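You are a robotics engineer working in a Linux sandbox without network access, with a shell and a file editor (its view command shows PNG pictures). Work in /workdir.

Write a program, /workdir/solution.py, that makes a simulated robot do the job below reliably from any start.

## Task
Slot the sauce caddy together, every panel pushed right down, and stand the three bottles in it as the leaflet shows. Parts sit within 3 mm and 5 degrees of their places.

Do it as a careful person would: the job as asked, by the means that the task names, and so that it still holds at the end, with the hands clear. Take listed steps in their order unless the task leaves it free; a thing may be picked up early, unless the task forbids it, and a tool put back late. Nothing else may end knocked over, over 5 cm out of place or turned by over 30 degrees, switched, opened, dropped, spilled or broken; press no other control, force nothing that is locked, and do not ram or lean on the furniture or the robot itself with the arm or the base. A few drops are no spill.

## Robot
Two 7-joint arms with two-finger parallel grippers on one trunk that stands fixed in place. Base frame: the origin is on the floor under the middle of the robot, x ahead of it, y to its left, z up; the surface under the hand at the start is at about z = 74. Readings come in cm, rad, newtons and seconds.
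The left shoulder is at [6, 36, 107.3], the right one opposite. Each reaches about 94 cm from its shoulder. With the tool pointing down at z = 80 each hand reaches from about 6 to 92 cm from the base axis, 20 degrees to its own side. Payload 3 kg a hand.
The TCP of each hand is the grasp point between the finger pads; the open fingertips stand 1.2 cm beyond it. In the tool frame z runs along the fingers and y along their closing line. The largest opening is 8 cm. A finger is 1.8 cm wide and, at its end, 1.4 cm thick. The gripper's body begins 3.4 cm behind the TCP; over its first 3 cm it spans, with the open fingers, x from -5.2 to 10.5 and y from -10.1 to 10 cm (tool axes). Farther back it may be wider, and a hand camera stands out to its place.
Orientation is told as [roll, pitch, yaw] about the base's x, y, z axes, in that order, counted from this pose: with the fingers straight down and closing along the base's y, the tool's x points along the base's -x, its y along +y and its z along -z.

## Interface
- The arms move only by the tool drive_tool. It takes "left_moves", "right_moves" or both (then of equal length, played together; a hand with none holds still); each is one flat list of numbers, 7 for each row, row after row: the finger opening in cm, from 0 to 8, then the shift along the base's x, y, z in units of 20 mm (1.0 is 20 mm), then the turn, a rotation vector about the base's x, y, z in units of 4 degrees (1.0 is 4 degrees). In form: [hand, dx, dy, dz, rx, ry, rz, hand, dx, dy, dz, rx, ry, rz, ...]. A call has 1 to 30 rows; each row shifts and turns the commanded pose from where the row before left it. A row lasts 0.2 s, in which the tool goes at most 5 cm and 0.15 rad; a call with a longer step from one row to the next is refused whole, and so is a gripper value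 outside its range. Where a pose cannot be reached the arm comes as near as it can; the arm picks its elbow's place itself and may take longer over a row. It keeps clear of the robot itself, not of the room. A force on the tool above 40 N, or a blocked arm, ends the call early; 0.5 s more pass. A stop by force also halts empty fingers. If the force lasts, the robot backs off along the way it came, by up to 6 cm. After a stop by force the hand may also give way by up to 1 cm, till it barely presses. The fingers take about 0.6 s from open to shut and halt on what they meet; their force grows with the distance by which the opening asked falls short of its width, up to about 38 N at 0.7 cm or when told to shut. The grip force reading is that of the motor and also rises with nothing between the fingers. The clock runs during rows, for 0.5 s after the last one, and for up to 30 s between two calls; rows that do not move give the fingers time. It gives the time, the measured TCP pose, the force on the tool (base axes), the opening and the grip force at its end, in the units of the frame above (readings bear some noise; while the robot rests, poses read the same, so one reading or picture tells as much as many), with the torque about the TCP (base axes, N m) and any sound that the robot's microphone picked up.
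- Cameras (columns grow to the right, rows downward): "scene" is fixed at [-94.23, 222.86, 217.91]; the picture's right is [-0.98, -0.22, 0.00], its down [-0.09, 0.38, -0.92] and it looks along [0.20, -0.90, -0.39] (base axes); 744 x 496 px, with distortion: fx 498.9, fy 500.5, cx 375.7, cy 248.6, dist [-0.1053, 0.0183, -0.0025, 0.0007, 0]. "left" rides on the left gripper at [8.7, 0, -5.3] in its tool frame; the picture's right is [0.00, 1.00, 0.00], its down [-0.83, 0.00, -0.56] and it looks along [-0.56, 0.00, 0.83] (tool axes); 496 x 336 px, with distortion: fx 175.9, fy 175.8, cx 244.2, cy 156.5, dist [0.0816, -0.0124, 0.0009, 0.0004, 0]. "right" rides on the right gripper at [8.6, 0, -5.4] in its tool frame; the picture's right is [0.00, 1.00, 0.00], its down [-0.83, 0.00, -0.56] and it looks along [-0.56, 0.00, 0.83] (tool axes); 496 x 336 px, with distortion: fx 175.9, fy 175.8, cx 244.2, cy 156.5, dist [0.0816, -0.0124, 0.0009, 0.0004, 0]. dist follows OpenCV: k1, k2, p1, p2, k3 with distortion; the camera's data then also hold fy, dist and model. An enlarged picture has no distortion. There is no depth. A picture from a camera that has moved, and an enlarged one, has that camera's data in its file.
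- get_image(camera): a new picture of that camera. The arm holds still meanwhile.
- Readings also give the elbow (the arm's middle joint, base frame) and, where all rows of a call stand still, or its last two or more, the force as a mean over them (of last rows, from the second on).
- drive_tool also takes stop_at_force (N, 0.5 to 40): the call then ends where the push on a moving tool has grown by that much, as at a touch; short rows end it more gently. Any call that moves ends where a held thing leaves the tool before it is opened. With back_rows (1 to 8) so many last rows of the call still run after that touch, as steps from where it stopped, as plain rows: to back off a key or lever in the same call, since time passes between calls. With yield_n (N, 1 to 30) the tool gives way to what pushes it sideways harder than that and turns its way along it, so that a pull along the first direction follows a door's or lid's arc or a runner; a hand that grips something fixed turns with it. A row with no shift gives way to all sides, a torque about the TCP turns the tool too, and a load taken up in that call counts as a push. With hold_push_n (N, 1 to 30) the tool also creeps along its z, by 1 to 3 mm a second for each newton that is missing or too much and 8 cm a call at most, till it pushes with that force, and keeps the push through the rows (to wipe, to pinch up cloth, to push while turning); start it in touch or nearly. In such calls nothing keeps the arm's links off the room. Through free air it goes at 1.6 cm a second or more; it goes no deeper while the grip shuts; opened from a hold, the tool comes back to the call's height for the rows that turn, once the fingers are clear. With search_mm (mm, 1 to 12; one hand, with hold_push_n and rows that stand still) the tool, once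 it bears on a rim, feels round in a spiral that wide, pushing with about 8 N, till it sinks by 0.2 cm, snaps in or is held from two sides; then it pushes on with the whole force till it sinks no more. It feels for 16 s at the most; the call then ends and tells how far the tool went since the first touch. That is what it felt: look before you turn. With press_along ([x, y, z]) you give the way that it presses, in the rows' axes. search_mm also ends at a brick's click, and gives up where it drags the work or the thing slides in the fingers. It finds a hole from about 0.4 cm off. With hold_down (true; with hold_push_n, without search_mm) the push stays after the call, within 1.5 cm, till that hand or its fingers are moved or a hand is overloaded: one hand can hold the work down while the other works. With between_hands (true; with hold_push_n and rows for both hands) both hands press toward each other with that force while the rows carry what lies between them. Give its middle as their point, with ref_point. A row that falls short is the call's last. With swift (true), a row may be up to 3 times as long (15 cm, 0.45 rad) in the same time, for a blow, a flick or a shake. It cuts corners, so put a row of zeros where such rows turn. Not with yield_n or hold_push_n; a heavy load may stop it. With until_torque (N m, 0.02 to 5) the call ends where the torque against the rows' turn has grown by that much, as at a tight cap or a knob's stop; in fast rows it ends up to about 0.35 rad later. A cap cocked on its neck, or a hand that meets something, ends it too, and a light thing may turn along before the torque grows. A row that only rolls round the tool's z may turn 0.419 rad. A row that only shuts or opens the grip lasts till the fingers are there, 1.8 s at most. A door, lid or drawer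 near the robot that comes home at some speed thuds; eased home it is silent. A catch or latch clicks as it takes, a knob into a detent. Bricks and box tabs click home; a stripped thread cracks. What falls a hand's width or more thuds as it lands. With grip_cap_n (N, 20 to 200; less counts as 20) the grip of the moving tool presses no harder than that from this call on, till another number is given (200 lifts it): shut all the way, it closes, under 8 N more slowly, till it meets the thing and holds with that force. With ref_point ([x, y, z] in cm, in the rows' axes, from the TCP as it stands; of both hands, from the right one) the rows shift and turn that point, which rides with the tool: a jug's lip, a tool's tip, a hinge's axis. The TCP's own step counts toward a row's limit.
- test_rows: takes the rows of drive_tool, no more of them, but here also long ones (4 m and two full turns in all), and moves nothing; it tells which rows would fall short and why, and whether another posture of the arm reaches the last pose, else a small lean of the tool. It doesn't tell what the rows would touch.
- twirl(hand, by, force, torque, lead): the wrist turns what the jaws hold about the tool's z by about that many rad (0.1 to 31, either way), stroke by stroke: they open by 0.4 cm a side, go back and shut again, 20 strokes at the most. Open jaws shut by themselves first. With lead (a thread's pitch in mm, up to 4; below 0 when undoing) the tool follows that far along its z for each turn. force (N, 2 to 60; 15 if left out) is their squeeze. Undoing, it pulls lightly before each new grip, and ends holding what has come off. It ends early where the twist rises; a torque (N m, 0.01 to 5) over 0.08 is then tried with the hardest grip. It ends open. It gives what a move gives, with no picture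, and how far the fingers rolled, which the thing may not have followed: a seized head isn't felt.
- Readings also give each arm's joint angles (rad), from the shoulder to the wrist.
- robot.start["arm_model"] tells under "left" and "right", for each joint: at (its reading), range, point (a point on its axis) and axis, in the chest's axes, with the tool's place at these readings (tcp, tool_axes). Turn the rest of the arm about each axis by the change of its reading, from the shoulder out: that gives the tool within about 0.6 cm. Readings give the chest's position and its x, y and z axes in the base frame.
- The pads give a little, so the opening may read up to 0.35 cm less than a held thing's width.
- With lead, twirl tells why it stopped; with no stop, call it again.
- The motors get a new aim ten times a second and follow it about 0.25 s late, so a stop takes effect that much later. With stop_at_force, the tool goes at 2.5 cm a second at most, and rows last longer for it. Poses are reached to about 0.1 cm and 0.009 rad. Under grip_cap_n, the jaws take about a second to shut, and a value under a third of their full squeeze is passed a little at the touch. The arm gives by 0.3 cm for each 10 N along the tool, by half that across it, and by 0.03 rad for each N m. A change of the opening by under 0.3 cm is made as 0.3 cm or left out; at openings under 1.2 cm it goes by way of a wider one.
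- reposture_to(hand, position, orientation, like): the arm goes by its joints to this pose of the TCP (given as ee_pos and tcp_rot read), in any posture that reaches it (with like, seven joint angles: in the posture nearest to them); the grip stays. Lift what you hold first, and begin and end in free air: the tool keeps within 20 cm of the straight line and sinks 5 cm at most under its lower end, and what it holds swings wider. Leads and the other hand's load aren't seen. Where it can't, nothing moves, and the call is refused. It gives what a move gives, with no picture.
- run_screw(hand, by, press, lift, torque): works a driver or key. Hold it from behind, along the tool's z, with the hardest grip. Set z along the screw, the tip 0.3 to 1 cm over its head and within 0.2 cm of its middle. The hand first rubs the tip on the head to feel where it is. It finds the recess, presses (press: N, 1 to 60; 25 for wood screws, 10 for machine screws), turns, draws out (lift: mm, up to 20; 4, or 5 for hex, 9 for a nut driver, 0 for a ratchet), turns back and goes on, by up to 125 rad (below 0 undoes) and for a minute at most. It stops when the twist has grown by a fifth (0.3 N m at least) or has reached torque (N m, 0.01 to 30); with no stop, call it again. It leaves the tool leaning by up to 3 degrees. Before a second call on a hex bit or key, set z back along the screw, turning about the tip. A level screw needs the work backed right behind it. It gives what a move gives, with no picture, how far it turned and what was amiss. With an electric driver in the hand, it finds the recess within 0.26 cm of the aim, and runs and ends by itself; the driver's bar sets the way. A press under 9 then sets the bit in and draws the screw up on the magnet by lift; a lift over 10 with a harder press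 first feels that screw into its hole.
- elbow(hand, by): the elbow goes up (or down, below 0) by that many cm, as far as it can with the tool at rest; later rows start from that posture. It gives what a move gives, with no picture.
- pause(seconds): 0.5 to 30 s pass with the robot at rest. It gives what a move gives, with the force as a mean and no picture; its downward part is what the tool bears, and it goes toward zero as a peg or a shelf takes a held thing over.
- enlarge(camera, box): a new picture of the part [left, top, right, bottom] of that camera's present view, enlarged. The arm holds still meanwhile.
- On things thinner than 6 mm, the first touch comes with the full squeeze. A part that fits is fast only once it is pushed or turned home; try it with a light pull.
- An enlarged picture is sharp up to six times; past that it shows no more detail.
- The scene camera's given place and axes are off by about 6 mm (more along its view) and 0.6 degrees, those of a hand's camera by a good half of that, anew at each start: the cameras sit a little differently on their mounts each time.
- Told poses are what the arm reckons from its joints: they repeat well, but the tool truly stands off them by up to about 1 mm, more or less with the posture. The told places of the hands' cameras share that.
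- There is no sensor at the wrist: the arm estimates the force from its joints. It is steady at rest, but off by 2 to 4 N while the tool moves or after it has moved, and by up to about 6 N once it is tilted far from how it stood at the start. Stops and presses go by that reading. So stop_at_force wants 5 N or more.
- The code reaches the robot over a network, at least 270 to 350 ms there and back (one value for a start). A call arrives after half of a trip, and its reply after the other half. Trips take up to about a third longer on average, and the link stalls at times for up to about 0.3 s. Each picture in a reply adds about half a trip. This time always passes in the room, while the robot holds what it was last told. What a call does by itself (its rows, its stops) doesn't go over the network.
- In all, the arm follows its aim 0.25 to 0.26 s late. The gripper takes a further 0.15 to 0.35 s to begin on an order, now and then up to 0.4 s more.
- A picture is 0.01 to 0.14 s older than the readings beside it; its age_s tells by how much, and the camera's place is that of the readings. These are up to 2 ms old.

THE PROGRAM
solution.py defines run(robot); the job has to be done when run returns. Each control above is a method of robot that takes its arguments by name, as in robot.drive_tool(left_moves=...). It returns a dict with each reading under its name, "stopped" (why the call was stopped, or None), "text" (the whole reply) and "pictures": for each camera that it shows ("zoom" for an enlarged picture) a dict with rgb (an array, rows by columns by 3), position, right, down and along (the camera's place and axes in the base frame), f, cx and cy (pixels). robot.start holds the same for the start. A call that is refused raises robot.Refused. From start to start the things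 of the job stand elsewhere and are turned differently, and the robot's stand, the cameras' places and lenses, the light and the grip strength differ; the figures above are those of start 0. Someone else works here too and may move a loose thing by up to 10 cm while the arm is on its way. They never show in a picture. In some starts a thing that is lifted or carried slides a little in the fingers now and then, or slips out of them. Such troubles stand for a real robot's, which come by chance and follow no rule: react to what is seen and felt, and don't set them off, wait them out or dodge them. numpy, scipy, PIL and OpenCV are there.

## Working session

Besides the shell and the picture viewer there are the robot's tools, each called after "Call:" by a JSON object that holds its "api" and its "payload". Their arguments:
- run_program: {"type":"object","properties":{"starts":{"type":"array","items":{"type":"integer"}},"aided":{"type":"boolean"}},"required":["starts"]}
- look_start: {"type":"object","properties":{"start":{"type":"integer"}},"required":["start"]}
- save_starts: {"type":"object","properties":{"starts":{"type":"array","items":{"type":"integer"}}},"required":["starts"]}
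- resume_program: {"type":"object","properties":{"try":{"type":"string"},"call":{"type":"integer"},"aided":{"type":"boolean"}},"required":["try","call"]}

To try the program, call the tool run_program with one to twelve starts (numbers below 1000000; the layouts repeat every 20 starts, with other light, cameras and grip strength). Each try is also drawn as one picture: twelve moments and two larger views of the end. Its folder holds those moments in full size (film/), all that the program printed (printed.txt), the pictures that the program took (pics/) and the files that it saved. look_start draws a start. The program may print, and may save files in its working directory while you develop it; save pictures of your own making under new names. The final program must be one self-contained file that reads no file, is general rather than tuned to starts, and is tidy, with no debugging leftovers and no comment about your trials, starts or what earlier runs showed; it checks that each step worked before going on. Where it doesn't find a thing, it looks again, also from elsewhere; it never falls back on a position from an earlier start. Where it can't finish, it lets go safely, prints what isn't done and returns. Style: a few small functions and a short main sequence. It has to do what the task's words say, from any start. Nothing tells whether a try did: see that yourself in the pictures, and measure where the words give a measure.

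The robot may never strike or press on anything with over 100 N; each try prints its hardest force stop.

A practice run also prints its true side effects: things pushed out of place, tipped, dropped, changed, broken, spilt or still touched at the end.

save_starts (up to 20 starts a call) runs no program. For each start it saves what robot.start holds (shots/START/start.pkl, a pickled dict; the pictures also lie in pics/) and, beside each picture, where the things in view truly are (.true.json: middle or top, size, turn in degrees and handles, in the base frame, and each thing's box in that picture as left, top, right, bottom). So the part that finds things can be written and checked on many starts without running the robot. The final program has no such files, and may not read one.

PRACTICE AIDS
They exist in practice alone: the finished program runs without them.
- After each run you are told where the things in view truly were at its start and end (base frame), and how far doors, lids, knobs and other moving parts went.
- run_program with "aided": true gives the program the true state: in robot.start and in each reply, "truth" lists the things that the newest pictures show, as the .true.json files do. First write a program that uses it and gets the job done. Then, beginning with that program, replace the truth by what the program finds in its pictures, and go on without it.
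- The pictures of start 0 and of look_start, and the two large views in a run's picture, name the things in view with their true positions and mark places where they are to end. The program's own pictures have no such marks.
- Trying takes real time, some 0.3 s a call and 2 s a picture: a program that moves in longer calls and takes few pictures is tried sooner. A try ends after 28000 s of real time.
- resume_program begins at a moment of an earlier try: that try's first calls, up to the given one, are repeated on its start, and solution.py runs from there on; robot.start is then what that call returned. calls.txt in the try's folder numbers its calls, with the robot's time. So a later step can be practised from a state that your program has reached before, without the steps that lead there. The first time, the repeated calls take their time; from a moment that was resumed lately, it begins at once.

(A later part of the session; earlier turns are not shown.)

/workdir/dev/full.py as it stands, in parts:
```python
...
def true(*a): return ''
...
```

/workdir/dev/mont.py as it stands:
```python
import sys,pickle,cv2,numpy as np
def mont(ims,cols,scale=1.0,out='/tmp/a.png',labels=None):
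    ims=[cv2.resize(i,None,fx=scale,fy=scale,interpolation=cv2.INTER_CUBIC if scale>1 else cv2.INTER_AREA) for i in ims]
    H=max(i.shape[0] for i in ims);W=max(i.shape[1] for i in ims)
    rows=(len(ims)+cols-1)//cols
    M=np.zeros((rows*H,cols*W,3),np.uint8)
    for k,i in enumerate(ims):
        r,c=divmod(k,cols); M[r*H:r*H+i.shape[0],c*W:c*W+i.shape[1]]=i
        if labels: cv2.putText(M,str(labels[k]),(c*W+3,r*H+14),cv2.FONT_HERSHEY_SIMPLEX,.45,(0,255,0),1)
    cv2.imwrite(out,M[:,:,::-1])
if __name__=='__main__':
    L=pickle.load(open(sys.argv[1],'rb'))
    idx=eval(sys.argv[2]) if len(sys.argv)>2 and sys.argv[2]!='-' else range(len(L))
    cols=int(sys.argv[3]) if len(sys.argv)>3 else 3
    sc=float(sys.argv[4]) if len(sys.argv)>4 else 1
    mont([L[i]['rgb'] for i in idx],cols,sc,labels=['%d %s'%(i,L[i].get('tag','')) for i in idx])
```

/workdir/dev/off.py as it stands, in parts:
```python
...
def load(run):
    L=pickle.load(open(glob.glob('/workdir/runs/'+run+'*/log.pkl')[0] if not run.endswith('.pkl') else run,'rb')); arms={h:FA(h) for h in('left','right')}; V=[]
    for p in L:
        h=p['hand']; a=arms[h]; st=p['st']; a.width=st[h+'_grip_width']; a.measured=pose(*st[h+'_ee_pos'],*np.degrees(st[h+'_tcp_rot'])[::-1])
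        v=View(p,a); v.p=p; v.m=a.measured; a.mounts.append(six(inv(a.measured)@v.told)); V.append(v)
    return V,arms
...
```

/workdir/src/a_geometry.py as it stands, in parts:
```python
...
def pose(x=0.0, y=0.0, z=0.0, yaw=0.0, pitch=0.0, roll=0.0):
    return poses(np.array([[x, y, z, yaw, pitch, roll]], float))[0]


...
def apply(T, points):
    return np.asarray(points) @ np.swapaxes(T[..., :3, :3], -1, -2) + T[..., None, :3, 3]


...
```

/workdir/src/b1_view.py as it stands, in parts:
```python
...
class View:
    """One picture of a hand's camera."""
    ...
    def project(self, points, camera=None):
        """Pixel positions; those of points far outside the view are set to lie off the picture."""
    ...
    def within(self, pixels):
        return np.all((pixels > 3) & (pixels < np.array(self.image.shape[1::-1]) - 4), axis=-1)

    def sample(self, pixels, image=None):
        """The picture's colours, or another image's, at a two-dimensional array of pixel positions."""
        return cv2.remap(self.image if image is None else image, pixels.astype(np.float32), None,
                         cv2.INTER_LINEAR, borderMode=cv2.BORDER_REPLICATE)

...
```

Call:
{"api": "run_program", "payload": {"starts": [100,101,102,103,104,105,106,107,108,109,110,111], "aided": false}}

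```text
start 100: the program ran to its end; ended at 748 s after 370 calls; force stops 0; side effects: none; picture: runs/043_start100/film.png
truly, at the start (base frame, cm): caddy floor middle [63.0, -0.6, 74.7], turned 14.0 degrees; end panel middle [51.0, 32.4, 78.2], turned -86.0 degrees; divider panel middle [51.6, 23.2, 78.2], turned -86.0 degrees; divider panel middle [51.9, 18.6, 78.2], turned -86.0 degrees; end panel middle [51.3, 27.8, 78.2], turned -86.0 degrees; side rail middle [50.6, -29.5, 77.7], turned -117.0 degrees; side rail middle [56.0, -32.2, 77.7], turned -117.0 degrees; handle panel middle [63.1, -35.8, 81.5], turned -117.0 degrees; ketchup bottle middle [66.9, 17.2, 82.1], turned 51.0 degrees; mustard bottle middle [71.0, 49.0, 76.4], turned 5.0 degrees; mayonnaise bottle middle [68.9, 26.6, 82.1], turned -86.0 degrees; caddy rail board middle [59.5, -34.0, 75.2], turned -117.0 degrees; caddy divider board middle [58.0, 25.9, 75.4], turned -86.0 degrees; sauce caddy leaflet middle [91.3, -6.9, 87.3], turned -97.0 degrees
truly, at the end (base frame, cm): caddy floor middle [63.0, -0.6, 74.7], turned 14.0 degrees; end panel middle [53.1, -3.1, 77.6], turned -166.0 degrees; divider panel middle [59.7, -1.4, 77.6], turned -166.0 degrees; divider panel middle [66.3, 0.2, 77.6], turned -166.0 degrees; end panel middle [72.9, 1.9, 77.7], turned -166.0 degrees; side rail middle [61.5, 5.4, 78.2], turned -166.0 degrees; side rail middle [64.6, -6.6, 78.2], turned -166.0 degrees; handle panel middle [63.0, -0.6, 82.0], turned -166.0 degrees; ketchup bottle middle [68.8, 4.2, 82.6], turned 19.0 degrees; mustard bottle middle [62.3, 2.5, 82.6], turned 178.0 degrees; mayonnaise bottle middle [55.8, 0.8, 82.6], turned -45.0 degrees; caddy rail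 board middle [59.5, -34.0, 75.2], turned -117.0 degrees; caddy divider board middle [58.0, 25.9, 75.4], turned -86.0 degrees; dehumidifier fan middle [73.0, -79.0, 91.0], turned to -0.0 degrees (shut 0.0, open 360.0)
truly, parts that move: dehumidifier fan turns from 0 (shut) to 360 (open) degrees: -0 at the start, -0 to -0 on the way, -0 at the end
The caddy is together and the bottles stand in it.

start 101: the program ran to its end; ended at 700 s after 329 calls; force stops 1, the hardest at 40 N; side effects: none; picture: runs/043_start101/film.png
truly, at the start (base frame, cm): caddy floor middle [57.8, -9.7, 74.7], turned -92.0 degrees; end panel middle [46.5, 26.4, 78.2], turned -94.0 degrees; divider panel middle [45.8, 17.2, 78.2], turned -94.0 degrees; divider panel middle [45.5, 12.7, 78.2], turned -94.0 degrees; end panel middle [46.2, 21.8, 78.2], turned -94.0 degrees; side rail middle [48.3, -40.6, 77.7], turned -85.0 degrees; side rail middle [54.3, -40.1, 77.7], turned -85.0 degrees; handle panel middle [62.3, -39.4, 81.5], turned -85.0 degrees; ketchup bottle middle [61.8, 8.2, 82.1], turned 97.0 degrees; mustard bottle middle [59.7, 25.9, 82.1], turned -82.0 degrees; mayonnaise bottle middle [63.5, 18.3, 82.1], turned -94.0 degrees; caddy divider board middle [52.5, 19.1, 75.4], turned -94.0 degrees; caddy rail board middle [58.3, -39.8, 75.2], turned -85.0 degrees; sauce caddy leaflet middle [88.5, -4.9, 87.3], turned -101.0 degrees
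truly, at the end (base frame, cm): caddy floor middle [57.9, -9.8, 74.7], turned -93.0 degrees; end panel middle [57.4, -20.0, 77.6], turned -93.0 degrees; divider panel middle [58.1, -6.4, 77.6], turned -93.0 degrees; divider panel middle [57.8, -13.2, 77.6], turned -93.0 degrees; end panel middle [58.4, 0.4, 77.6], turned -93.0 degrees; side rail middle [64.1, -10.1, 78.2], turned -93.0 degrees; side rail middle [51.7, -9.4, 78.2], turned -93.0 degrees; handle panel middle [57.9, -9.8, 82.0], turned -93.0 degrees; ketchup bottle middle [55.2, -2.7, 82.6], turned 136.0 degrees; mustard bottle middle [54.9, -9.5, 82.6], turned -56.0 degrees; mayonnaise bottle middle [54.5, -16.4, 82.6], turned -142.0 degrees; caddy rail board middle [58.1, -39.8, 75.2], turned -85.0 degrees
The caddy is together and the bottles stand in it.

start 102: the program ran to its end; ended at 798 s after 401 calls; force stops 0; side effects: none; picture: runs/043_start102/film.png
truly, at the start (base frame, cm): caddy floor middle [59.9, 9.0, 74.7], turned -2.0 degrees; end panel middle [46.6, 41.0, 78.2], turned -89.0 degrees; divider panel middle [46.8, 31.8, 78.2], turned -89.0 degrees; divider panel middle [47.0, 27.2, 78.2], turned -89.0 degrees; end panel middle [46.7, 36.4, 78.2], turned -89.0 degrees; side rail middle [47.5, -26.3, 77.7], turned -94.0 degrees; side rail middle [53.4, -26.7, 77.7], turned -94.0 degrees; handle panel middle [61.4, -27.3, 81.5], turned -94.0 degrees; ketchup bottle middle [64.0, 24.1, 82.1], turned -99.0 degrees; mustard bottle middle [52.6, 56.3, 76.4], turned -176.0 degrees; mayonnaise bottle middle [64.3, 34.6, 82.1], turned -89.0 degrees; caddy divider board middle [53.3, 34.3, 75.4], turned -89.0 degrees; caddy rail board middle [57.4, -27.0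, 75.2], turned -94.0 degrees; pie box front wall middle [55.0, 6.0, 62.1], turned to 0.0 degrees (shut 90.0, open 0.0); sauce caddy leaflet middle [84.0, 8.4, 87.3], turned -88.0 degrees; pie box left front ear middle [55.1, 17.4, 62.1], turned to -0.0 degrees (shut 90.0, open 0.0)
truly, at the end (base frame, cm): caddy floor middle [57.0, 8.8, 74.7], turned -2.0 degrees; end panel middle [67.2, 8.5, 77.6], turned 178.0 degrees; divider panel middle [60.4, 8.7, 77.6], turned 178.0 degrees; divider panel middle [53.6, 9.0, 77.6], turned 178.0 degrees; end panel middle [46.8, 9.2, 77.6], turned 178.0 degrees; side rail middle [56.8, 2.7, 78.2], turned 178.0 degrees; side rail middle [57.2, 15.1, 78.2], turned 178.0 degrees; handle panel middle [57.0, 8.9, 82.0], turned 178.0 degrees; ketchup bottle middle [50.2, 6.0, 82.6], turned -175.0 degrees; mustard bottle middle [57.0, 5.8, 82.6], turned 30.0 degrees; mayonnaise bottle middle [63.5, 5.5, 82.6], turned -61.0 degrees; dehumidifier fan middle [68.0, -74.0, 91.0], turned to -0.0 degrees (shut 0.0, open 360.0); caddy divider board middle [53.3, 34.1, 75.4], turned -88.0 degrees; caddy rail board middle [57.5, -27.0, 75.2], turned -94.0 degrees
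truly, parts that move: pie box front wall turns from 90 (shut) to 0 (open) degrees: 0 at the start, 0 to 0 on the way, 0 at the end; pie box left front ear turns from 90 (shut) to 0 (open) degrees: -0 at the start, -0 to -0 on the way, -0 at the end; dehumidifier fan turns from 0 (shut) to 360 (open) degrees: -0 at the start, -0 to -0 on the way, -0 at the end
Setback: the ketchup bottle stands 2 mm off its place.
The caddy is together and the bottles stand in it.

start 103: the program ran to its end; ended at 771 s after 371 calls; force stops 0; side effects: none; picture: runs/043_start103/film.png
truly, at the start (base frame, cm): caddy floor middle [65.6, -1.9, 74.7], turned -90.0 degrees; end panel middle [51.3, 33.7, 78.2], turned -90.0 degrees; divider panel middle [51.3, 24.5, 78.2], turned -90.0 degrees; divider panel middle [51.3, 19.9, 78.2], turned -90.0 degrees; end panel middle [51.3, 29.1, 78.2], turned -90.0 degrees; side rail middle [51.6, -31.3, 77.7], turned -90.0 degrees; side rail middle [57.6, -31.2, 77.7], turned -90.0 degrees; handle panel middle [65.6, -31.2, 81.5], turned -90.0 degrees; ketchup bottle middle [68.7, 19.2, 82.1], turned -90.0 degrees; mustard bottle middle [65.2, 48.4, 76.4], turned 2.0 degrees; mayonnaise bottle middle [68.8, 26.7, 82.1], turned -90.0 degrees; caddy divider board middle [57.8, 26.8, 75.4], turned -90.0 degrees; caddy rail board middle [61.6, -31.2, 75.2], turned -90.0 degrees; sauce caddy leaflet middle [90.0, -7.2, 87.3], turned -87.0 degrees
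truly, at the end (base frame, cm): caddy floor middle [65.7, -1.8, 74.7], turned -90.0 degrees; end panel middle [65.6, -12.0, 77.6], turned -90.0 degrees; divider panel middle [65.7, 1.6, 77.6], turned -90.0 degrees; divider panel middle [65.7, -5.2, 77.6], turned -90.0 degrees; end panel middle [65.7, 8.4, 77.6], turned -90.0 degrees; side rail middle [71.9, -1.8, 78.2], turned -90.0 degrees; side rail middle [59.5, -1.7, 78.2], turned -90.0 degrees; handle panel middle [65.7, -1.8, 82.0], turned -90.0 degrees; ketchup bottle middle [62.5, 5.1, 82.6], turned -44.0 degrees; mustard bottle middle [62.5, -1.7, 82.6], turned -69.0 degrees; mayonnaise bottle middle [62.5, -8.5, 82.6], turned -149.0 degrees; caddy rail board middle [61.6, -31.2, 75.2], turned -90.0 degrees; caddy divider board middle [57.8, 26.8, 75.4], turned -90.0 degrees; dehumidifier fan middle [73.0, -79.0, 91.0], turned to -0.0 degrees (shut 0.0, open 360.0)
truly, parts that move: dehumidifier fan turns from 0 (shut) to 360 (open) degrees: -0 at the start, -0 to -0 on the way, -0 at the end
The caddy is together and the bottles stand in it.

start 104: the program ran to its end; ended at 674 s after 331 calls; force stops 1, the hardest at 40 N; side effects: none; picture: runs/043_start104/film.png
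truly, at the start (base frame, cm): caddy floor middle [54.2, -6.5, 74.7], turned -91.0 degrees; end panel middle [44.9, 30.8, 78.2], turned -96.0 degrees; divider panel middle [44.0, 21.6, 78.2], turned -96.0 degrees; divider panel middle [43.5, 17.0, 78.2], turned -96.0 degrees; end panel middle [44.4, 26.2, 78.2], turned -96.0 degrees; side rail middle [42.0, -36.5, 77.7], turned -96.0 degrees; side rail middle [48.0, -37.1, 77.7], turned -96.0 degrees; handle panel middle [55.9, -37.9, 81.5], turned -96.0 degrees; ketchup bottle middle [64.2, 14.0, 82.1], turned 85.0 degrees; mustard bottle middle [65.9, 31.3, 82.1], turned 158.0 degrees; mayonnaise bottle middle [65.2, 21.7, 82.1], turned 27.0 degrees; sauce caddy leaflet middle [84.2, -12.3, 87.3], turned -93.0 degrees; caddy divider board middle [50.7, 23.2, 75.4], turned -96.0 degrees; caddy rail board middle [51.9, -37.5, 75.2], turned -96.0 degrees
truly, at the end (base frame, cm): caddy floor middle [54.3, -6.4, 74.7], turned -90.0 degrees; end panel middle [54.4, 3.8, 77.6], turned -90.0 degrees; divider panel middle [54.3, -9.8, 77.6], turned -90.0 degrees; divider panel middle [54.4, -3.0, 77.6], turned -90.0 degrees; end panel middle [54.3, -16.6, 77.6], turned -90.0 degrees; side rail middle [48.1, -6.4, 78.2], turned -91.0 degrees; side rail middle [60.5, -6.4, 78.2], turned -90.0 degrees; handle panel middle [54.4, -6.4, 82.0], turned -90.0 degrees; ketchup bottle middle [51.4, 0.5, 82.6], turned 126.0 degrees; mustard bottle middle [51.3, -6.5, 82.6], turned -175.0 degrees; mayonnaise bottle middle [51.1, -13.2, 82.6], turned -17.0 degrees; caddy rail board middle [51.9, -37.5, 75.2], turned -96.0 degrees; caddy divider board middle [50.7, 23.7, 75.4], turned -97.0 degrees
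The caddy is together and the bottles stand in it.

start 105: the program ran to its end; ended at 739 s after 362 calls; force stops 0; side effects: none; picture: runs/043_start105/film.png
truly, at the start (base frame, cm): caddy floor middle [58.5, -1.3, 74.7], turned -177.0 degrees; end panel middle [52.2, 43.2, 78.2], turned -92.0 degrees; divider panel middle [51.9, 34.0, 78.2], turned -92.0 degrees; divider panel middle [51.8, 29.4, 78.2], turned -92.0 degrees; end panel middle [52.1, 38.6, 78.2], turned -92.0 degrees; side rail middle [56.7, -29.8, 77.7], turned -89.0 degrees; side rail middle [62.7, -29.7, 77.7], turned -89.0 degrees; handle panel middle [70.7, -29.6, 81.5], turned -89.0 degrees; ketchup bottle middle [72.6, 26.7, 82.1], turned -56.0 degrees; mustard bottle middle [64.7, 43.1, 82.1], turned -159.0 degrees; mayonnaise bottle middle [69.5, 35.8, 82.1], turned -92.0 degrees; caddy rail board middle [66.7, -29.7, 75.2], turned -89.0 degrees; caddy divider board middle [58.5, 36.1, 75.4], turned -92.0 degrees; sauce caddy leaflet middle [93.6, 3.9, 87.3], turned -85.0 degrees
truly, at the end (base frame, cm): caddy floor middle [58.5, -1.3, 74.7], turned -177.0 degrees; end panel middle [48.3, -1.8, 77.6], turned -177.0 degrees; divider panel middle [55.1, -1.5, 77.6], turned -177.0 degrees; divider panel middle [61.9, -1.1, 77.6], turned -177.0 degrees; end panel middle [68.7, -0.7, 77.6], turned -177.0 degrees; side rail middle [58.8, -7.5, 78.2], turned -177.0 degrees; side rail middle [58.1, 4.9, 78.2], turned -177.0 degrees; handle panel middle [58.5, -1.3, 82.0], turned -177.0 degrees; ketchup bottle middle [65.1, 2.3, 82.6], turned -115.0 degrees; mustard bottle middle [58.4, 1.8, 82.6], turned 128.0 degrees; mayonnaise bottle middle [51.6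, 1.5, 82.6], turned -59.0 degrees; caddy divider board middle [58.5, 36.1, 75.4], turned -92.0 degrees; dehumidifier fan middle [73.0, -74.0, 91.0], turned to -0.0 degrees (shut 0.0, open 360.0)
truly, parts that move: dehumidifier fan turns from 0 (shut) to 360 (open) degrees: -0 at the start, -0 to -0 on the way, -0 at the end
Setback: the left hand was stopped on its way.
The caddy is together and the bottles stand in it.

start 106: the program ran to its end; ended at 751 s after 360 calls; force stops 0; side effects: none; picture: runs/043_start106/film.png
truly, at the start (base frame, cm): caddy floor middle [69.6, -5.3, 74.7], turned -178.0 degrees; end panel middle [57.4, 33.3, 78.2], turned -97.0 degrees; divider panel middle [56.3, 24.1, 78.2], turned -97.0 degrees; divider panel middle [55.8, 19.6, 78.2], turned -97.0 degrees; end panel middle [56.8, 28.7, 78.2], turned -97.0 degrees; side rail middle [57.1, -29.4, 77.7], turned -101.0 degrees; side rail middle [63.0, -30.6, 77.7], turned -101.0 degrees; handle panel middle [70.9, -32.1, 81.5], turned -101.0 degrees; ketchup bottle middle [70.7, 15.1, 82.1], turned 54.0 degrees; mustard bottle middle [72.9, 34.7, 82.1], turned 89.0 degrees; mayonnaise bottle middle [74.0, 24.4, 82.1], turned -97.0 degrees; caddy rail board middle [66.9, -31.3, 75.2], turned -101.0 degrees; sauce caddy leaflet middle [95.2, -13.8, 87.3], turned -93.0 degrees; caddy divider board middle [63.0, 25.7, 75.4], turned -97.0 degrees
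truly, at the end (base frame, cm): caddy floor middle [68.3, -5.7, 74.7], turned -178.0 degrees; end panel middle [58.1, -6.0, 77.6], turned -178.0 degrees; divider panel middle [64.9, -5.8, 77.6], turned -178.0 degrees; divider panel middle [71.7, -5.5, 77.6], turned -178.0 degrees; end panel middle [78.5, -5.2, 77.6], turned 2.0 degrees; side rail middle [68.6, -11.8, 78.2], turned -178.0 degrees; side rail middle [68.1, 0.6, 78.2], turned -178.0 degrees; handle panel middle [68.3, -5.6, 82.0], turned -178.0 degrees; ketchup bottle middle [75.1, -2.2, 82.6], turned 99.0 degrees; mustard bottle middle [68.2, -2.5, 82.6], turned 33.0 degrees; mayonnaise bottle middle [61.3, -2.8, 82.6], turned -63.0 degrees; caddy rail board middle [67.0, -31.3, 75.2], turned -101.0 degrees
Setback: the ketchup bottle stands 3 mm off its place.
The caddy is together and the bottles stand in it.

start 107: the program ran to its end; ended at 706 s after 352 calls; force stops 1, the hardest at 40 N; side effects: none; picture: runs/043_start107/film.png
truly, at the start (base frame, cm): caddy floor middle [64.4, -1.2, 74.7], turned -116.0 degrees; end panel middle [50.7, 35.3, 78.2], turned -86.0 degrees; divider panel middle [51.3, 26.1, 78.2], turned -86.0 degrees; divider panel middle [51.7, 21.5, 78.2], turned -86.0 degrees; end panel middle [51.0, 30.7, 78.2], turned -86.0 degrees; side rail middle [51.2, -31.9, 77.7], turned -85.0 degrees; side rail middle [57.2, -31.3, 77.7], turned -85.0 degrees; handle panel middle [65.2, -30.7, 81.5], turned -85.0 degrees; ketchup bottle middle [65.8, 19.1, 82.1], turned -76.0 degrees; mustard bottle middle [67.4, 41.0, 82.1], turned -22.0 degrees; mayonnaise bottle middle [68.7, 29.6, 82.1], turned -86.0 degrees; caddy divider board middle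 [57.7, 28.9, 75.4], turned -86.0 degrees
truly, at the end (base frame, cm): caddy floor middle [64.4, -1.2, 74.7], turned -116.0 degrees; end panel middle [59.8, -10.3, 77.6], turned -117.0 degrees; divider panel middle [65.9, 1.8, 77.6], turned -117.0 degrees; divider panel middle [62.9, -4.3, 77.6], turned -117.0 degrees; end panel middle [69.0, 7.9, 77.6], turned -117.0 degrees; side rail middle [69.9, -4.0, 78.2], turned -117.0 degrees; side rail middle [58.8, 1.5, 78.2], turned -117.0 degrees; handle panel middle [64.4, -1.2, 82.0], turned -117.0 degrees; ketchup bottle middle [64.8, 6.1, 82.6], turned -26.0 degrees; mustard bottle middle [61.5, 0.2, 82.6], turned -46.0 degrees; mayonnaise bottle middle [58.6, -5.8, 82.6], turned -173.0 degrees; caddy divider board middle [57.7, 28.9, 75.4], turned -86.0 degrees; caddy rail board middle [61.0, -31.0, 75.2], turned -85.0 degrees; dehumidifier fan middle [73.0, -79.0, 91.0], turned to -0.0 degrees (shut 0.0, open 360.0)
truly, parts that move: dehumidifier fan turns from 0 (shut) to 360 (open) degrees: -0 at the start, -0 to -0 on the way, -0 at the end
Setback: the ketchup bottle stands 2 mm off its place.
The caddy is together and the bottles stand in it.

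start 108: the program ran to its end; ended at 665 s after 329 calls; force stops 0; side effects: none; picture: runs/043_start108/film.png
truly, at the start (base frame, cm): caddy floor middle [57.8, 2.7, 74.7], turned -82.0 degrees; end panel middle [47.8, 41.0, 78.2], turned -89.0 degrees; divider panel middle [48.0, 31.8, 78.2], turned -89.0 degrees; divider panel middle [48.1, 27.2, 78.2], turned -89.0 degrees; end panel middle [47.9, 36.4, 78.2], turned -89.0 degrees; side rail middle [49.1, -26.0, 77.7], turned -93.0 degrees; side rail middle [55.1, -26.3, 77.7], turned -93.0 degrees; handle panel middle [63.1, -26.7, 81.5], turned -93.0 degrees; ketchup bottle middle [65.6, 27.1, 82.1], turned -89.0 degrees; mustard bottle middle [68.1, 45.2, 82.1], turned -93.0 degrees; mayonnaise bottle middle [65.4, 34.6, 82.1], turned -89.0 degrees; caddy divider board middle [54.4, 34.3, 75.4], turned -89.0 degrees; caddy rail board middle [59.1, -26.5, 75.2], turned -93.0 degrees; sauce caddy leaflet middle [88.1, 3.0, 87.3], turned -101.0 degrees
truly, at the end (base frame, cm): caddy floor middle [57.9, 2.9, 74.7], turned -81.0 degrees; end panel middle [59.5, -7.2, 77.6], turned -82.0 degrees; divider panel middle [57.5, 6.2, 77.6], turned -82.0 degrees; divider panel middle [58.5, -0.5, 77.6], turned -82.0 degrees; end panel middle [56.5, 12.9, 77.6], turned -82.0 degrees; side rail middle [64.1, 3.8, 78.2], turned -81.0 degrees; side rail middle [51.9, 2.0, 78.2], turned -81.0 degrees; handle panel middle [58.0, 2.9, 82.0], turned -81.0 degrees; ketchup bottle middle [53.8, 9.1, 82.6], turned -50.0 degrees; mustard bottle middle [55.0, 2.3, 82.6], turned -54.0 degrees; mayonnaise bottle middle [56.0, -4.3, 82.6], turned -138.0 degrees; dehumidifier fan middle [68.0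, -74.0, 91.0], turned to -0.0 degrees (shut 0.0, open 360.0); caddy divider board middle [54.4, 34.3, 75.4], turned -89.0 degrees; caddy rail board middle [59.2, -26.5, 75.2], turned -93.0 degrees
truly, parts that move: dehumidifier fan turns from 0 (shut) to 360 (open) degrees: -0 at the start, -0 to -0 on the way, -0 at the end
The caddy is together and the bottles stand in it.

start 109: the program ran to its end; ended at 678 s after 322 calls; force stops 0; side effects: none; picture: runs/043_start109/film.png
truly, at the start (base frame, cm): caddy floor middle [58.0, 6.0, 74.7], turned -90.0 degrees; end panel middle [49.3, 40.0, 78.2], turned -91.0 degrees; divider panel middle [49.1, 30.8, 78.2], turned -91.0 degrees; divider panel middle [49.0, 26.2, 78.2], turned -91.0 degrees; end panel middle [49.2, 35.4, 78.2], turned -91.0 degrees; side rail middle [48.7, -20.5, 77.7], turned -91.0 degrees; side rail middle [54.7, -20.6, 77.7], turned -91.0 degrees; handle panel middle [62.7, -20.7, 81.5], turned -91.0 degrees; ketchup bottle middle [65.2, 22.3, 82.1], turned 8.0 degrees; mustard bottle middle [61.9, 43.1, 82.1], turned -156.0 degrees; mayonnaise bottle middle [66.6, 32.7, 82.1], turned -91.0 degrees; caddy divider board middle [55.7, 33.0, 75.4], turned -91.0 degrees; caddy rail board middle [58.7, -20.6, 75.2], turned -91.0 degrees; pie box left inner wall middle [64.0, 25.1, 62.1], turned to 0.0 degrees (shut 90.0, open 0.0)
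truly, at the end (base frame, cm): caddy floor middle [58.1, 6.0, 74.7], turned -90.0 degrees; end panel middle [58.2, -4.1, 77.6], turned -90.0 degrees; divider panel middle [58.1, 9.5, 77.6], turned -90.0 degrees; divider panel middle [58.2, 2.7, 77.6], turned -90.0 degrees; end panel middle [58.1, 16.3, 77.6], turned -90.0 degrees; side rail middle [64.3, 6.1, 78.2], turned -90.0 degrees; side rail middle [51.9, 6.1, 78.2], turned -90.0 degrees; handle panel middle [58.1, 6.1, 82.0], turned -90.0 degrees; ketchup bottle middle [54.9, 12.9, 82.6], turned 39.0 degrees; mustard bottle middle [55.0, 6.2, 82.6], turned -140.0 degrees; mayonnaise bottle middle [55.0, -0.7, 82.6], turned -152.0 degrees; dehumidifier fan middle [68.0, -74.0, 91.0], turned to -0.0 degrees (shut 0.0, open 360.0); caddy divider board middle [55.7, 33.0, 75.4], turned -91.0 degrees
truly, parts that move: pie box left inner wall turns from 90 (shut) to 0 (open) degrees: 0 at the start, 0 to 0 on the way, 0 at the end; pie box front wall turns from 90 (shut) to 0 (open) degrees: 0 at the start, 0 to 0 on the way, 0 at the end; dehumidifier fan turns from 0 (shut) to 360 (open) degrees: -0 at the start, -0 to -0 on the way, -0 at the end
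The caddy is together and the bottles stand in it.

start 110: the program ran to its end; ended at 832 s after 394 calls; force stops 0; side effects: none; picture: runs/043_start110/film.png
truly, at the start (base frame, cm): caddy floor middle [63.4, 6.5, 74.7], turned -92.0 degrees; end panel middle [51.0, 40.3, 78.2], turned -90.0 degrees; divider panel middle [51.0, 31.1, 78.2], turned -90.0 degrees; divider panel middle [51.0, 26.5, 78.2], turned -90.0 degrees; end panel middle [51.0, 35.7, 78.2], turned -90.0 degrees; side rail middle [52.4, -23.2, 77.7], turned -85.0 degrees; side rail middle [58.3, -22.7, 77.7], turned -85.0 degrees; handle panel middle [66.3, -21.9, 81.5], turned -85.0 degrees; ketchup bottle middle [64.2, 24.0, 82.1], turned 35.0 degrees; mustard bottle middle [64.0, 44.8, 82.1], turned 42.0 degrees; mayonnaise bottle middle [68.5, 33.5, 82.1], turned -90.0 degrees; caddy rail board middle [62.3, -22.3, 75.2], turned -85.0 degrees; caddy divider board middle [57.5, 33.4, 75.4], turned -90.0 degrees; sauce caddy leaflet middle [92.7, 8.0, 87.3], turned -90.0 degrees
truly, at the end (base frame, cm): caddy floor middle [63.5, 6.5, 74.7], turned -91.0 degrees; end panel middle [63.3, -3.7, 77.6], turned -91.0 degrees; divider panel middle [63.4, 3.1, 77.6], turned -91.0 degrees; divider panel middle [63.6, 9.9, 77.6], turned -91.0 degrees; end panel middle [63.7, 16.7, 77.6], turned 89.0 degrees; side rail middle [69.7, 6.4, 78.2], turned -91.0 degrees; side rail middle [57.3, 6.6, 78.2], turned -91.0 degrees; handle panel middle [63.5, 6.6, 82.0], turned -91.0 degrees; ketchup bottle middle [60.4, 13.5, 82.6], turned 76.0 degrees; mustard bottle middle [60.3, 6.6, 82.6], turned 56.0 degrees; mayonnaise bottle middle [60.3, -0.2, 82.6], turned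 -151.0 degrees; caddy divider board middle [57.5, 33.7, 75.4], turned -90.0 degrees; dehumidifier fan middle [73.0, -74.0, 91.0], turned to -0.0 degrees (shut 0.0, open 360.0)
truly, parts that move: dehumidifier fan turns from 0 (shut) to 360 (open) degrees: -0 at the start, -0 to -0 on the way, -0 at the end
Setback: the left hand was stopped on its way.
The caddy is together and the bottles stand in it.

start 111: the program ran to its end; ended at 760 s after 361 calls; force stops 0; side effects: none; picture: runs/043_start111/film.png
truly, at the start (base frame, cm): caddy floor middle [60.0, -5.4, 74.7], turned -89.0 degrees; end panel middle [48.8, 30.7, 78.2], turned -93.0 degrees; divider panel middle [48.3, 21.5, 78.2], turned -93.0 degrees; divider panel middle [48.1, 16.9, 78.2], turned -93.0 degrees; end panel middle [48.5, 26.1, 78.2], turned -93.0 degrees; side rail middle [47.0, -33.0, 77.7], turned -105.0 degrees; side rail middle [52.8, -34.6, 77.7], turned -105.0 degrees; handle panel middle [60.6, -36.6, 81.5], turned -105.0 degrees; ketchup bottle middle [61.2, 13.1, 82.1], turned -49.0 degrees; mustard bottle middle [69.1, 34.0, 82.1], turned 147.0 degrees; mayonnaise bottle middle [65.9, 23.0, 82.1], turned -93.0 degrees; caddy divider board middle [54.9, 23.5, 75.4], turned -93.0 degrees; sauce caddy leaflet middle [86.8, -3.2, 87.3], turned -97.0 degrees; caddy rail board middle [56.7, -35.6, 75.2], turned -105.0 degrees
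truly, at the end (base frame, cm): caddy floor middle [60.0, -5.5, 74.7], turned -89.0 degrees; end panel middle [60.2, -15.7, 77.6], turned -89.0 degrees; divider panel middle [60.0, -2.0, 77.6], turned -89.0 degrees; divider panel middle [60.1, -8.8, 77.6], turned -89.0 degrees; end panel middle [59.8, 4.8, 77.6], turned 91.0 degrees; side rail middle [66.2, -5.3, 78.2], turned -89.0 degrees; side rail middle [53.8, -5.6, 78.2], turned -89.0 degrees; handle panel middle [60.0, -5.4, 82.0], turned -89.0 degrees; ketchup bottle middle [56.7, 1.2, 82.6], turned -35.0 degrees; mustard bottle middle [56.9, -5.5, 82.6], turned 170.0 degrees; mayonnaise bottle middle [57.1, -12.3, 82.6], turned -151.0 degrees; caddy rail board middle [56.7, -35.6, 75.2], turned -105.0 degrees; caddy divider board middle [54.9, 23.5, 75.4], turned -93.0 degrees; dehumidifier fan middle [68.0, -84.0, 91.0], turned to -0.0 degrees (shut 0.0, open 360.0)
truly, parts that move: dehumidifier fan turns from 0 (shut) to 360 (open) degrees: -0 at the start, -0 to -0 on the way, -0 at the end
Setback: the ketchup bottle stands 2 mm off its place.
The caddy is together and the bottles stand in it.
```

```bash
cd /workdir && cmp solution.py dev/final_1.py && ls runs/043_start100 runs/043_start100/film; ls runs/043_start100/pics | wc -l; ls runs/043_start100/pics | tail -4; cat runs/043_start100/printed.txt | cut -c1-200; grep -l "truly" -r runs/043_start100 | head; tail -3 runs/043_start100/calls.txt | cut -c1-200
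```

```text
runs/043_start100:
calls.txt
film
film.png
pics
printed.txt
solution.py

runs/043_start100/film:
00_0s.png
01_28s.png
02_79s.png
03_107s.png
04_155s.png
05_211s.png
06_264s.png
07_330s.png
08_409s.png
09_511s.png
10_634s.png
11_748s.png
192
407_left.json
407_left.png
409_left.json
409_left.png
The caddy is together and the bottles stand in it.
368 742.4 s drive_tool
369 743.4 s drive_tool
370 748.0 s drive_tool
```

View /workdir/runs/043_start100/film.png

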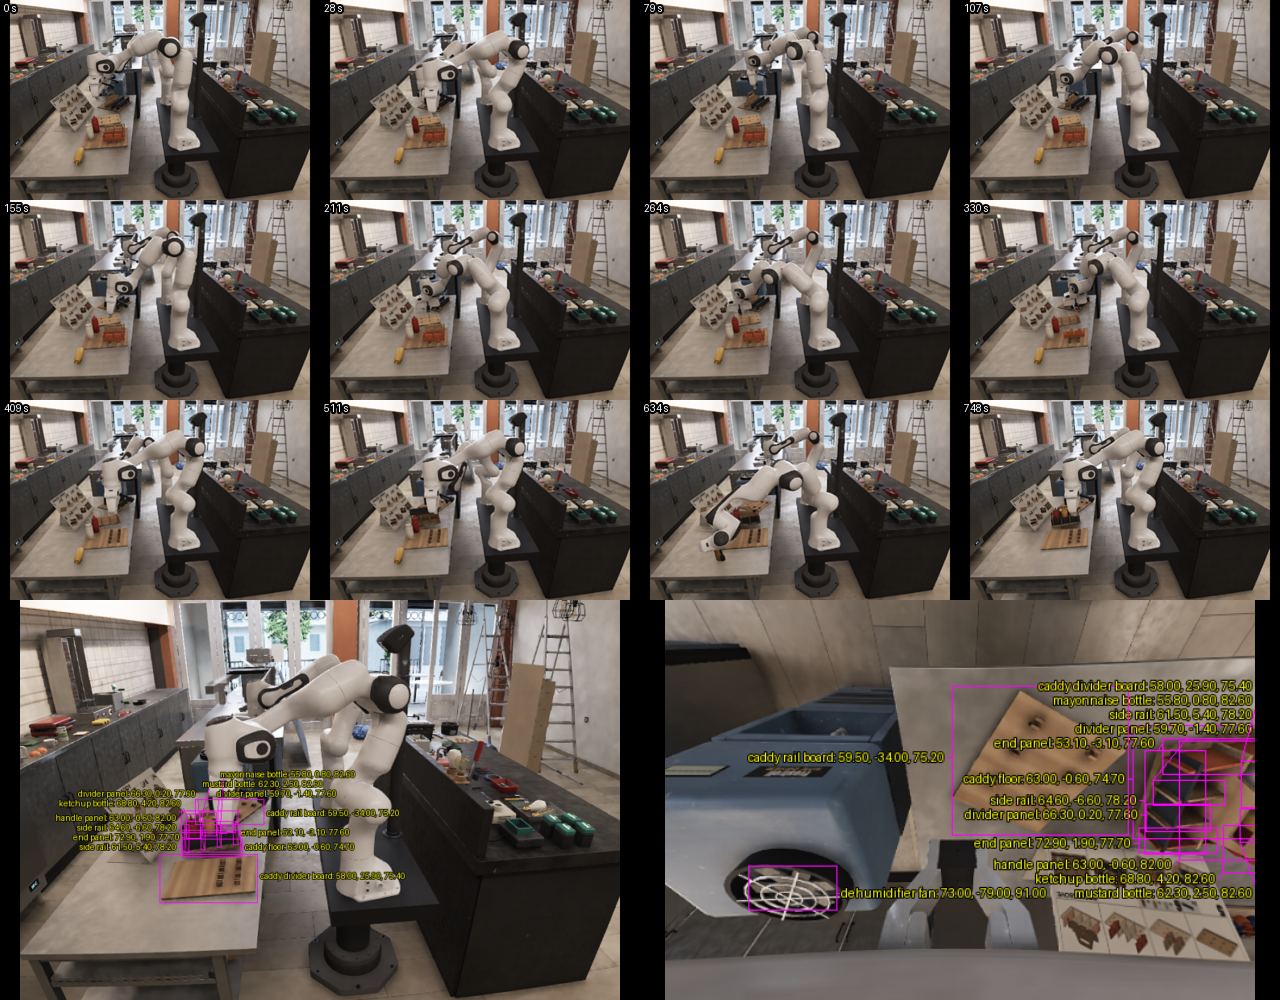

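```bash
cd /workdir && cat > dev/ends_043.txt <<'EOF'
100 63.0 -0.6 14 | 53.1 -3.1 77.6 -166;59.7 -1.4 77.6 -166;66.3 0.2 77.6 -166;72.9 1.9 77.7 -166;61.5 5.4 78.2 -166;64.6 -6.6 78.2 -166;63.0 -0.6 82.0 -166;68.8 4.2 82.6;62.3 2.5 82.6;55.8 0.8 82.6
101 57.9 -9.8 -93 | 57.4 -20.0 77.6 -93;58.1 -6.4 77.6 -93;57.8 -13.2 77.6 -93;58.4 0.4 77.6 -93;64.1 -10.1 78.2 -93;51.7 -9.4 78.2 -93;57.9 -9.8 82.0 -93;55.2 -2.7 82.6;54.9 -9.5 82.6;54.5 -16.4 82.6
102 57.0 8.8 -2 | 67.2 8.5 77.6 178;60.4 8.7 77.6 178;53.6 9.0 77.6 178;46.8 9.2 77.6 178;56.8 2.7 78.2 178;57.2 15.1 78.2 178;57.0 8.9 82.0 178;50.2 6.0 82.6;57.0 5.8 82.6;63.5 5.5 82.6
103 65.7 -1.8 -90 | 65.6 -12.0 77.6 -90;65.7 1.6 77.6 -90;65.7 -5.2 77.6 -90;65.7 8.4 77.6 -90;71.9 -1.8 78.2 -90;59.5 -1.7 78.2 -90;65.7 -1.8 82.0 -90;62.5 5.1 82.6;62.5 -1.7 82.6;62.5 -8.5 82.6
104 54.3 -6.4 -90 | 54.4 3.8 77.6 -90;54.3 -9.8 77.6 -90;54.4 -3.0 77.6 -90;54.3 -16.6 77.6 -90;48.1 -6.4 78.2 -91;60.5 -6.4 78.2 -90;54.4 -6.4 82.0 -90;51.4 0.5 82.6;51.3 -6.5 82.6;51.1 -13.2 82.6
105 58.5 -1.3 -177 | 48.3 -1.8 77.6 -177;55.1 -1.5 77.6 -177;61.9 -1.1 77.6 -177;68.7 -0.7 77.6 -177;58.8 -7.5 78.2 -177;58.1 4.9 78.2 -177;58.5 -1.3 82.0 -177;65.1 2.3 82.6;58.4 1.8 82.6;51.6 1.5 82.6
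106 68.3 -5.7 -178 | 58.1 -6.0 77.6 -178;64.9 -5.8 77.6 -178;71.7 -5.5 77.6 -178;78.5 -5.2 77.6 2;68.6 -11.8 78.2 -178;68.1 0.6 78.2 -178;68.3 -5.6 82.0 -178;75.1 -2.2 82.6;68.2 -2.5 82.6;61.3 -2.8 82.6
107 64.4 -1.2 -116 | 59.8 -10.3 77.6 -117;65.9 1.8 77.6 -117;62.9 -4.3 77.6 -117;69.0 7.9 77.6 -117;69.9 -4.0 78.2 -117;58.8 1.5 78.2 -117;64.4 -1.2 82.0 -117;64.8 6.1 82.6;61.5 0.2 82.6;58.6 -5.8 82.6
108 57.9 2.9 -81 | 59.5 -7.2 77.6 -82;57.5 6.2 77.6 -82;58.5 -0.5 77.6 -82;56.5 12.9 77.6 -82;64.1 3.8 78.2 -81;51.9 2.0 78.2 -81;58.0 2.9 82.0 -81;53.8 9.1 82.6;55.0 2.3 82.6;56.0 -4.3 82.6
109 58.1 6.0 -90 | 58.2 -4.1 77.6 -90;58.1 9.5 77.6 -90;58.2 2.7 77.6 -90;58.1 16.3 77.6 -90;64.3 6.1 78.2 -90;51.9 6.1 78.2 -90;58.1 6.1 82.0 -90;54.9 12.9 82.6;55.0 6.2 82.6;55.0 -0.7 82.6
110 63.5 6.5 -91 | 63.3 -3.7 77.6 -91;63.4 3.1 77.6 -91;63.6 9.9 77.6 -91;63.7 16.7 77.6 89;69.7 6.4 78.2 -91;57.3 6.6 78.2 -91;63.5 6.6 82.0 -91;60.4 13.5 82.6;60.3 6.6 82.6;60.3 -0.2 82.6
111 60.0 -5.5 -89 | 60.2 -15.7 77.6 -89;60.0 -2.0 77.6 -89;60.1 -8.8 77.6 -89;59.8 4.8 77.6 91;66.2 -5.3 78.2 -89;53.8 -5.6 78.2 -89;60.0 -5.4 82.0 -89;56.7 1.2 82.6;56.9 -5.5 82.6;57.1 -12.3 82.6
EOF
cat > dev/ends.py <<'EOF'
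import sys,numpy as np
for f in sys.argv[1:]:
  for l in open(f):
    a,b=l.split('|'); n,x,y,yaw=a.split(); c=np.array([x,y],float); yaw=float(yaw)
    P=[np.array(p.split(),float) for p in b.split(';')]; out=[]
    def local(p,t):
        t=np.radians(t); return np.array([[np.cos(t),np.sin(t)],[-np.sin(t),np.cos(t)]])@(p[:2]-c)
    flip=180*(local(P[7],yaw)[1]>0)
    seats=[(10.2,0,77.65),(3.4,0,77.65),(3.4,0,77.65),(10.2,0,77.65),(0,6.2,78.2),(0,6.2,78.2),(0,0,82.0),(-6.8,-3.1,82.6),(0,-3.1,82.6),(6.8,-3.1,82.6)]
    for i,(p,s) in enumerate(zip(P,seats)):
        q=local(p,yaw+flip); q=np.abs(q) if i<7 else q
        out.append(10*np.linalg.norm(np.r_[q,p[2]]-s))
    ang=max(abs((p[3]-yaw+90)%180-90) for p in P[:7])
    print(n,'floor turned half round' if flip else 'floor as reported      ','panels max %.1f mm'%max(out[:7]),'bottles',np.round(out[7:],1),'angle %.0f'%ang)
EOF
python3 dev/ends.py dev/ends_043.txt; ls start0/pics shots/0/pics 2>/dev/null; ls pics | head -5; ls pics | wc -l
```

```text
100 floor turned half round panels max 1.0 mm bottles [1.5 1.  1.5] angle 0
101 floor as reported       panels max 0.9 mm bottles [1.5 1.7 0.6] angle 0
102 floor as reported       panels max 1.1 mm bottles [1.2 1.5 1.9] angle 0
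103 floor as reported       panels max 1.1 mm bottles [1.4 1.4 1.4] angle 0
104 floor as reported       panels max 1.1 mm bottles [2.2 1.4 1. ] angle 1
105 floor as reported       panels max 0.8 mm bottles [1.5 0.6 0.8] angle 0
106 floor as reported       panels max 1.5 mm bottles [2. 1. 1.] angle 0
107 floor as reported       panels max 1.5 mm bottles [2.7 1.2 1.6] angle 1
108 floor as reported       panels max 2.2 mm bottles [0.4 2.  1. ] angle 1
109 floor as reported       panels max 1.5 mm bottles [1.4 2.  1. ] angle 0
110 floor as reported       panels max 1.0 mm bottles [1.9 1.1 0.5] angle 0
111 floor as reported       panels max 1.3 mm bottles [0.9 0.5 1. ] angle 0
shots/0/pics:
000_left.json
000_left.png
000_left.true.json
000_right.json
000_right.png
000_right.true.json
000_scene.json
000_scene.png
000_scene.true.json

start0/pics:
000_left.json
000_left.png
000_right.json
000_right.png
000_scene.json
000_scene.png
0
```

```bash
cd /workdir && cat runs/043_start100/pics/409_left.json | cut -c1-700; echo; ls shots | tr '\n' ' '; python3 - <<'EOF'
import json,glob
for s in range(20):
    th={}
    for f in glob.glob(f'/workdir/shots/{s}/pics/*.true.json'):
        j=json.load(open(f)); j=j['things'] if isinstance(j,dict) else j
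        for t in j: th[t['name']]=t
    if s==0: print(th['sauce caddy leaflet'])
    print(s,th.get('caddy floor',{}).get('yaw'),end=' | ')
EOF
```

```text
{"position": [62.98, 13.78, 95.74], "right": [0.9675, 0.2531, -0.0025], "down": [0.1675, -0.6326, 0.7561], "along": [0.1898, -0.732, -0.6544], "f": 175.9, "cx": 244.2, "cy": 156.5, "fy": 175.8, "dist": [0.0816, -0.0124, 0.0009, 0.0004, 0], "model": "radial", "age_s": 0.039}

0 1 10 11 12 13 14 15 16 17 18 19 2 3 4 5 6 7 8 9 {'name': 'sauce caddy leaflet', 'centre': [91.3, -6.9, 87.3], 'size': [42.0, 19.3, 26.5], 'yaw': -97.0, 'tilt': 0, 'foot_top_z': [74.0, 100.5], 'box': [-42, 187, 192, 332]}
0 14.0 | 1 -92.0 | 2 -2.0 | 3 -90.0 | 4 -91.0 | 5 -177.0 | 6 -178.0 | 7 -116.0 | 8 -82.0 | 9 -90.0 | 10 -92.0 | 11 -89.0 | 12 -88.0 | 13 87.0 | 14 176.0 | 15 -100.0 | 16 -99.0 | 17 -13.0 | 18 -86.0 | 19 -78.0 | 
```

```bash
cd /workdir && cat > dev/leaf.py <<'EOF'
# leaf.py RUNGLOB : the leaflet of each run, rectified from the hand picture that shows it best
exec(open('/workdir/dev/full.py').read())
import json
class A: width=8; camera_error=np.eye(4)
ims=[];labels=[]
for d in sorted(glob.glob('/workdir/runs/'+sys.argv[1]+'*')):
    n=int(d.split('start')[1]); th={}
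    for f in glob.glob(f'/workdir/shots/{n%20}/pics/*.true.json'):
        j=json.load(open(f)); j=j['things'] if isinstance(j,dict) else j
        for t in j: th[t['name']]=t
    t=th.get('sauce caddy leaflet'); fl=th['caddy floor']['centre']
    c,yaw=(t['centre'],t['yaw']) if t else ([fl[0]+28,fl[1],87.3],-90)
    T=pose(c[0],c[1],87.3,yaw,0,-29.5)@pose(0,-2,-15)
    u,v=np.meshgrid(np.linspace(-4,25,400),np.linspace(19,-3,300)); G=apply(T,np.dstack([u,0*u,v]).reshape(-1,3)).reshape(300,400,3)
    best=None
    for f in sorted(glob.glob(d+'/pics/*.json'))[:30]:
        if 'scene' in f: continue
        p=json.load(open(f)); p['rgb']=np.zeros((336,496,3),np.uint8); w=View(p,A); px=w.project(G[::20,::20])
        s=w.within(px).mean()**4*cv2.contourArea(px[[0,0,-1,-1],[0,-1,-1,0]].astype(np.float32))
        if best is None or s>best[0]: best=(s,f,w)
    ims.append(best[2].sample(best[2].project(G),cv2.imread(best[1][:-4]+'png')[:,:,::-1].copy())); labels.append(n)
mont(ims,4,1,labels=labels)
EOF
python3 dev/leaf.py 043_
```

```text
(no output)
```

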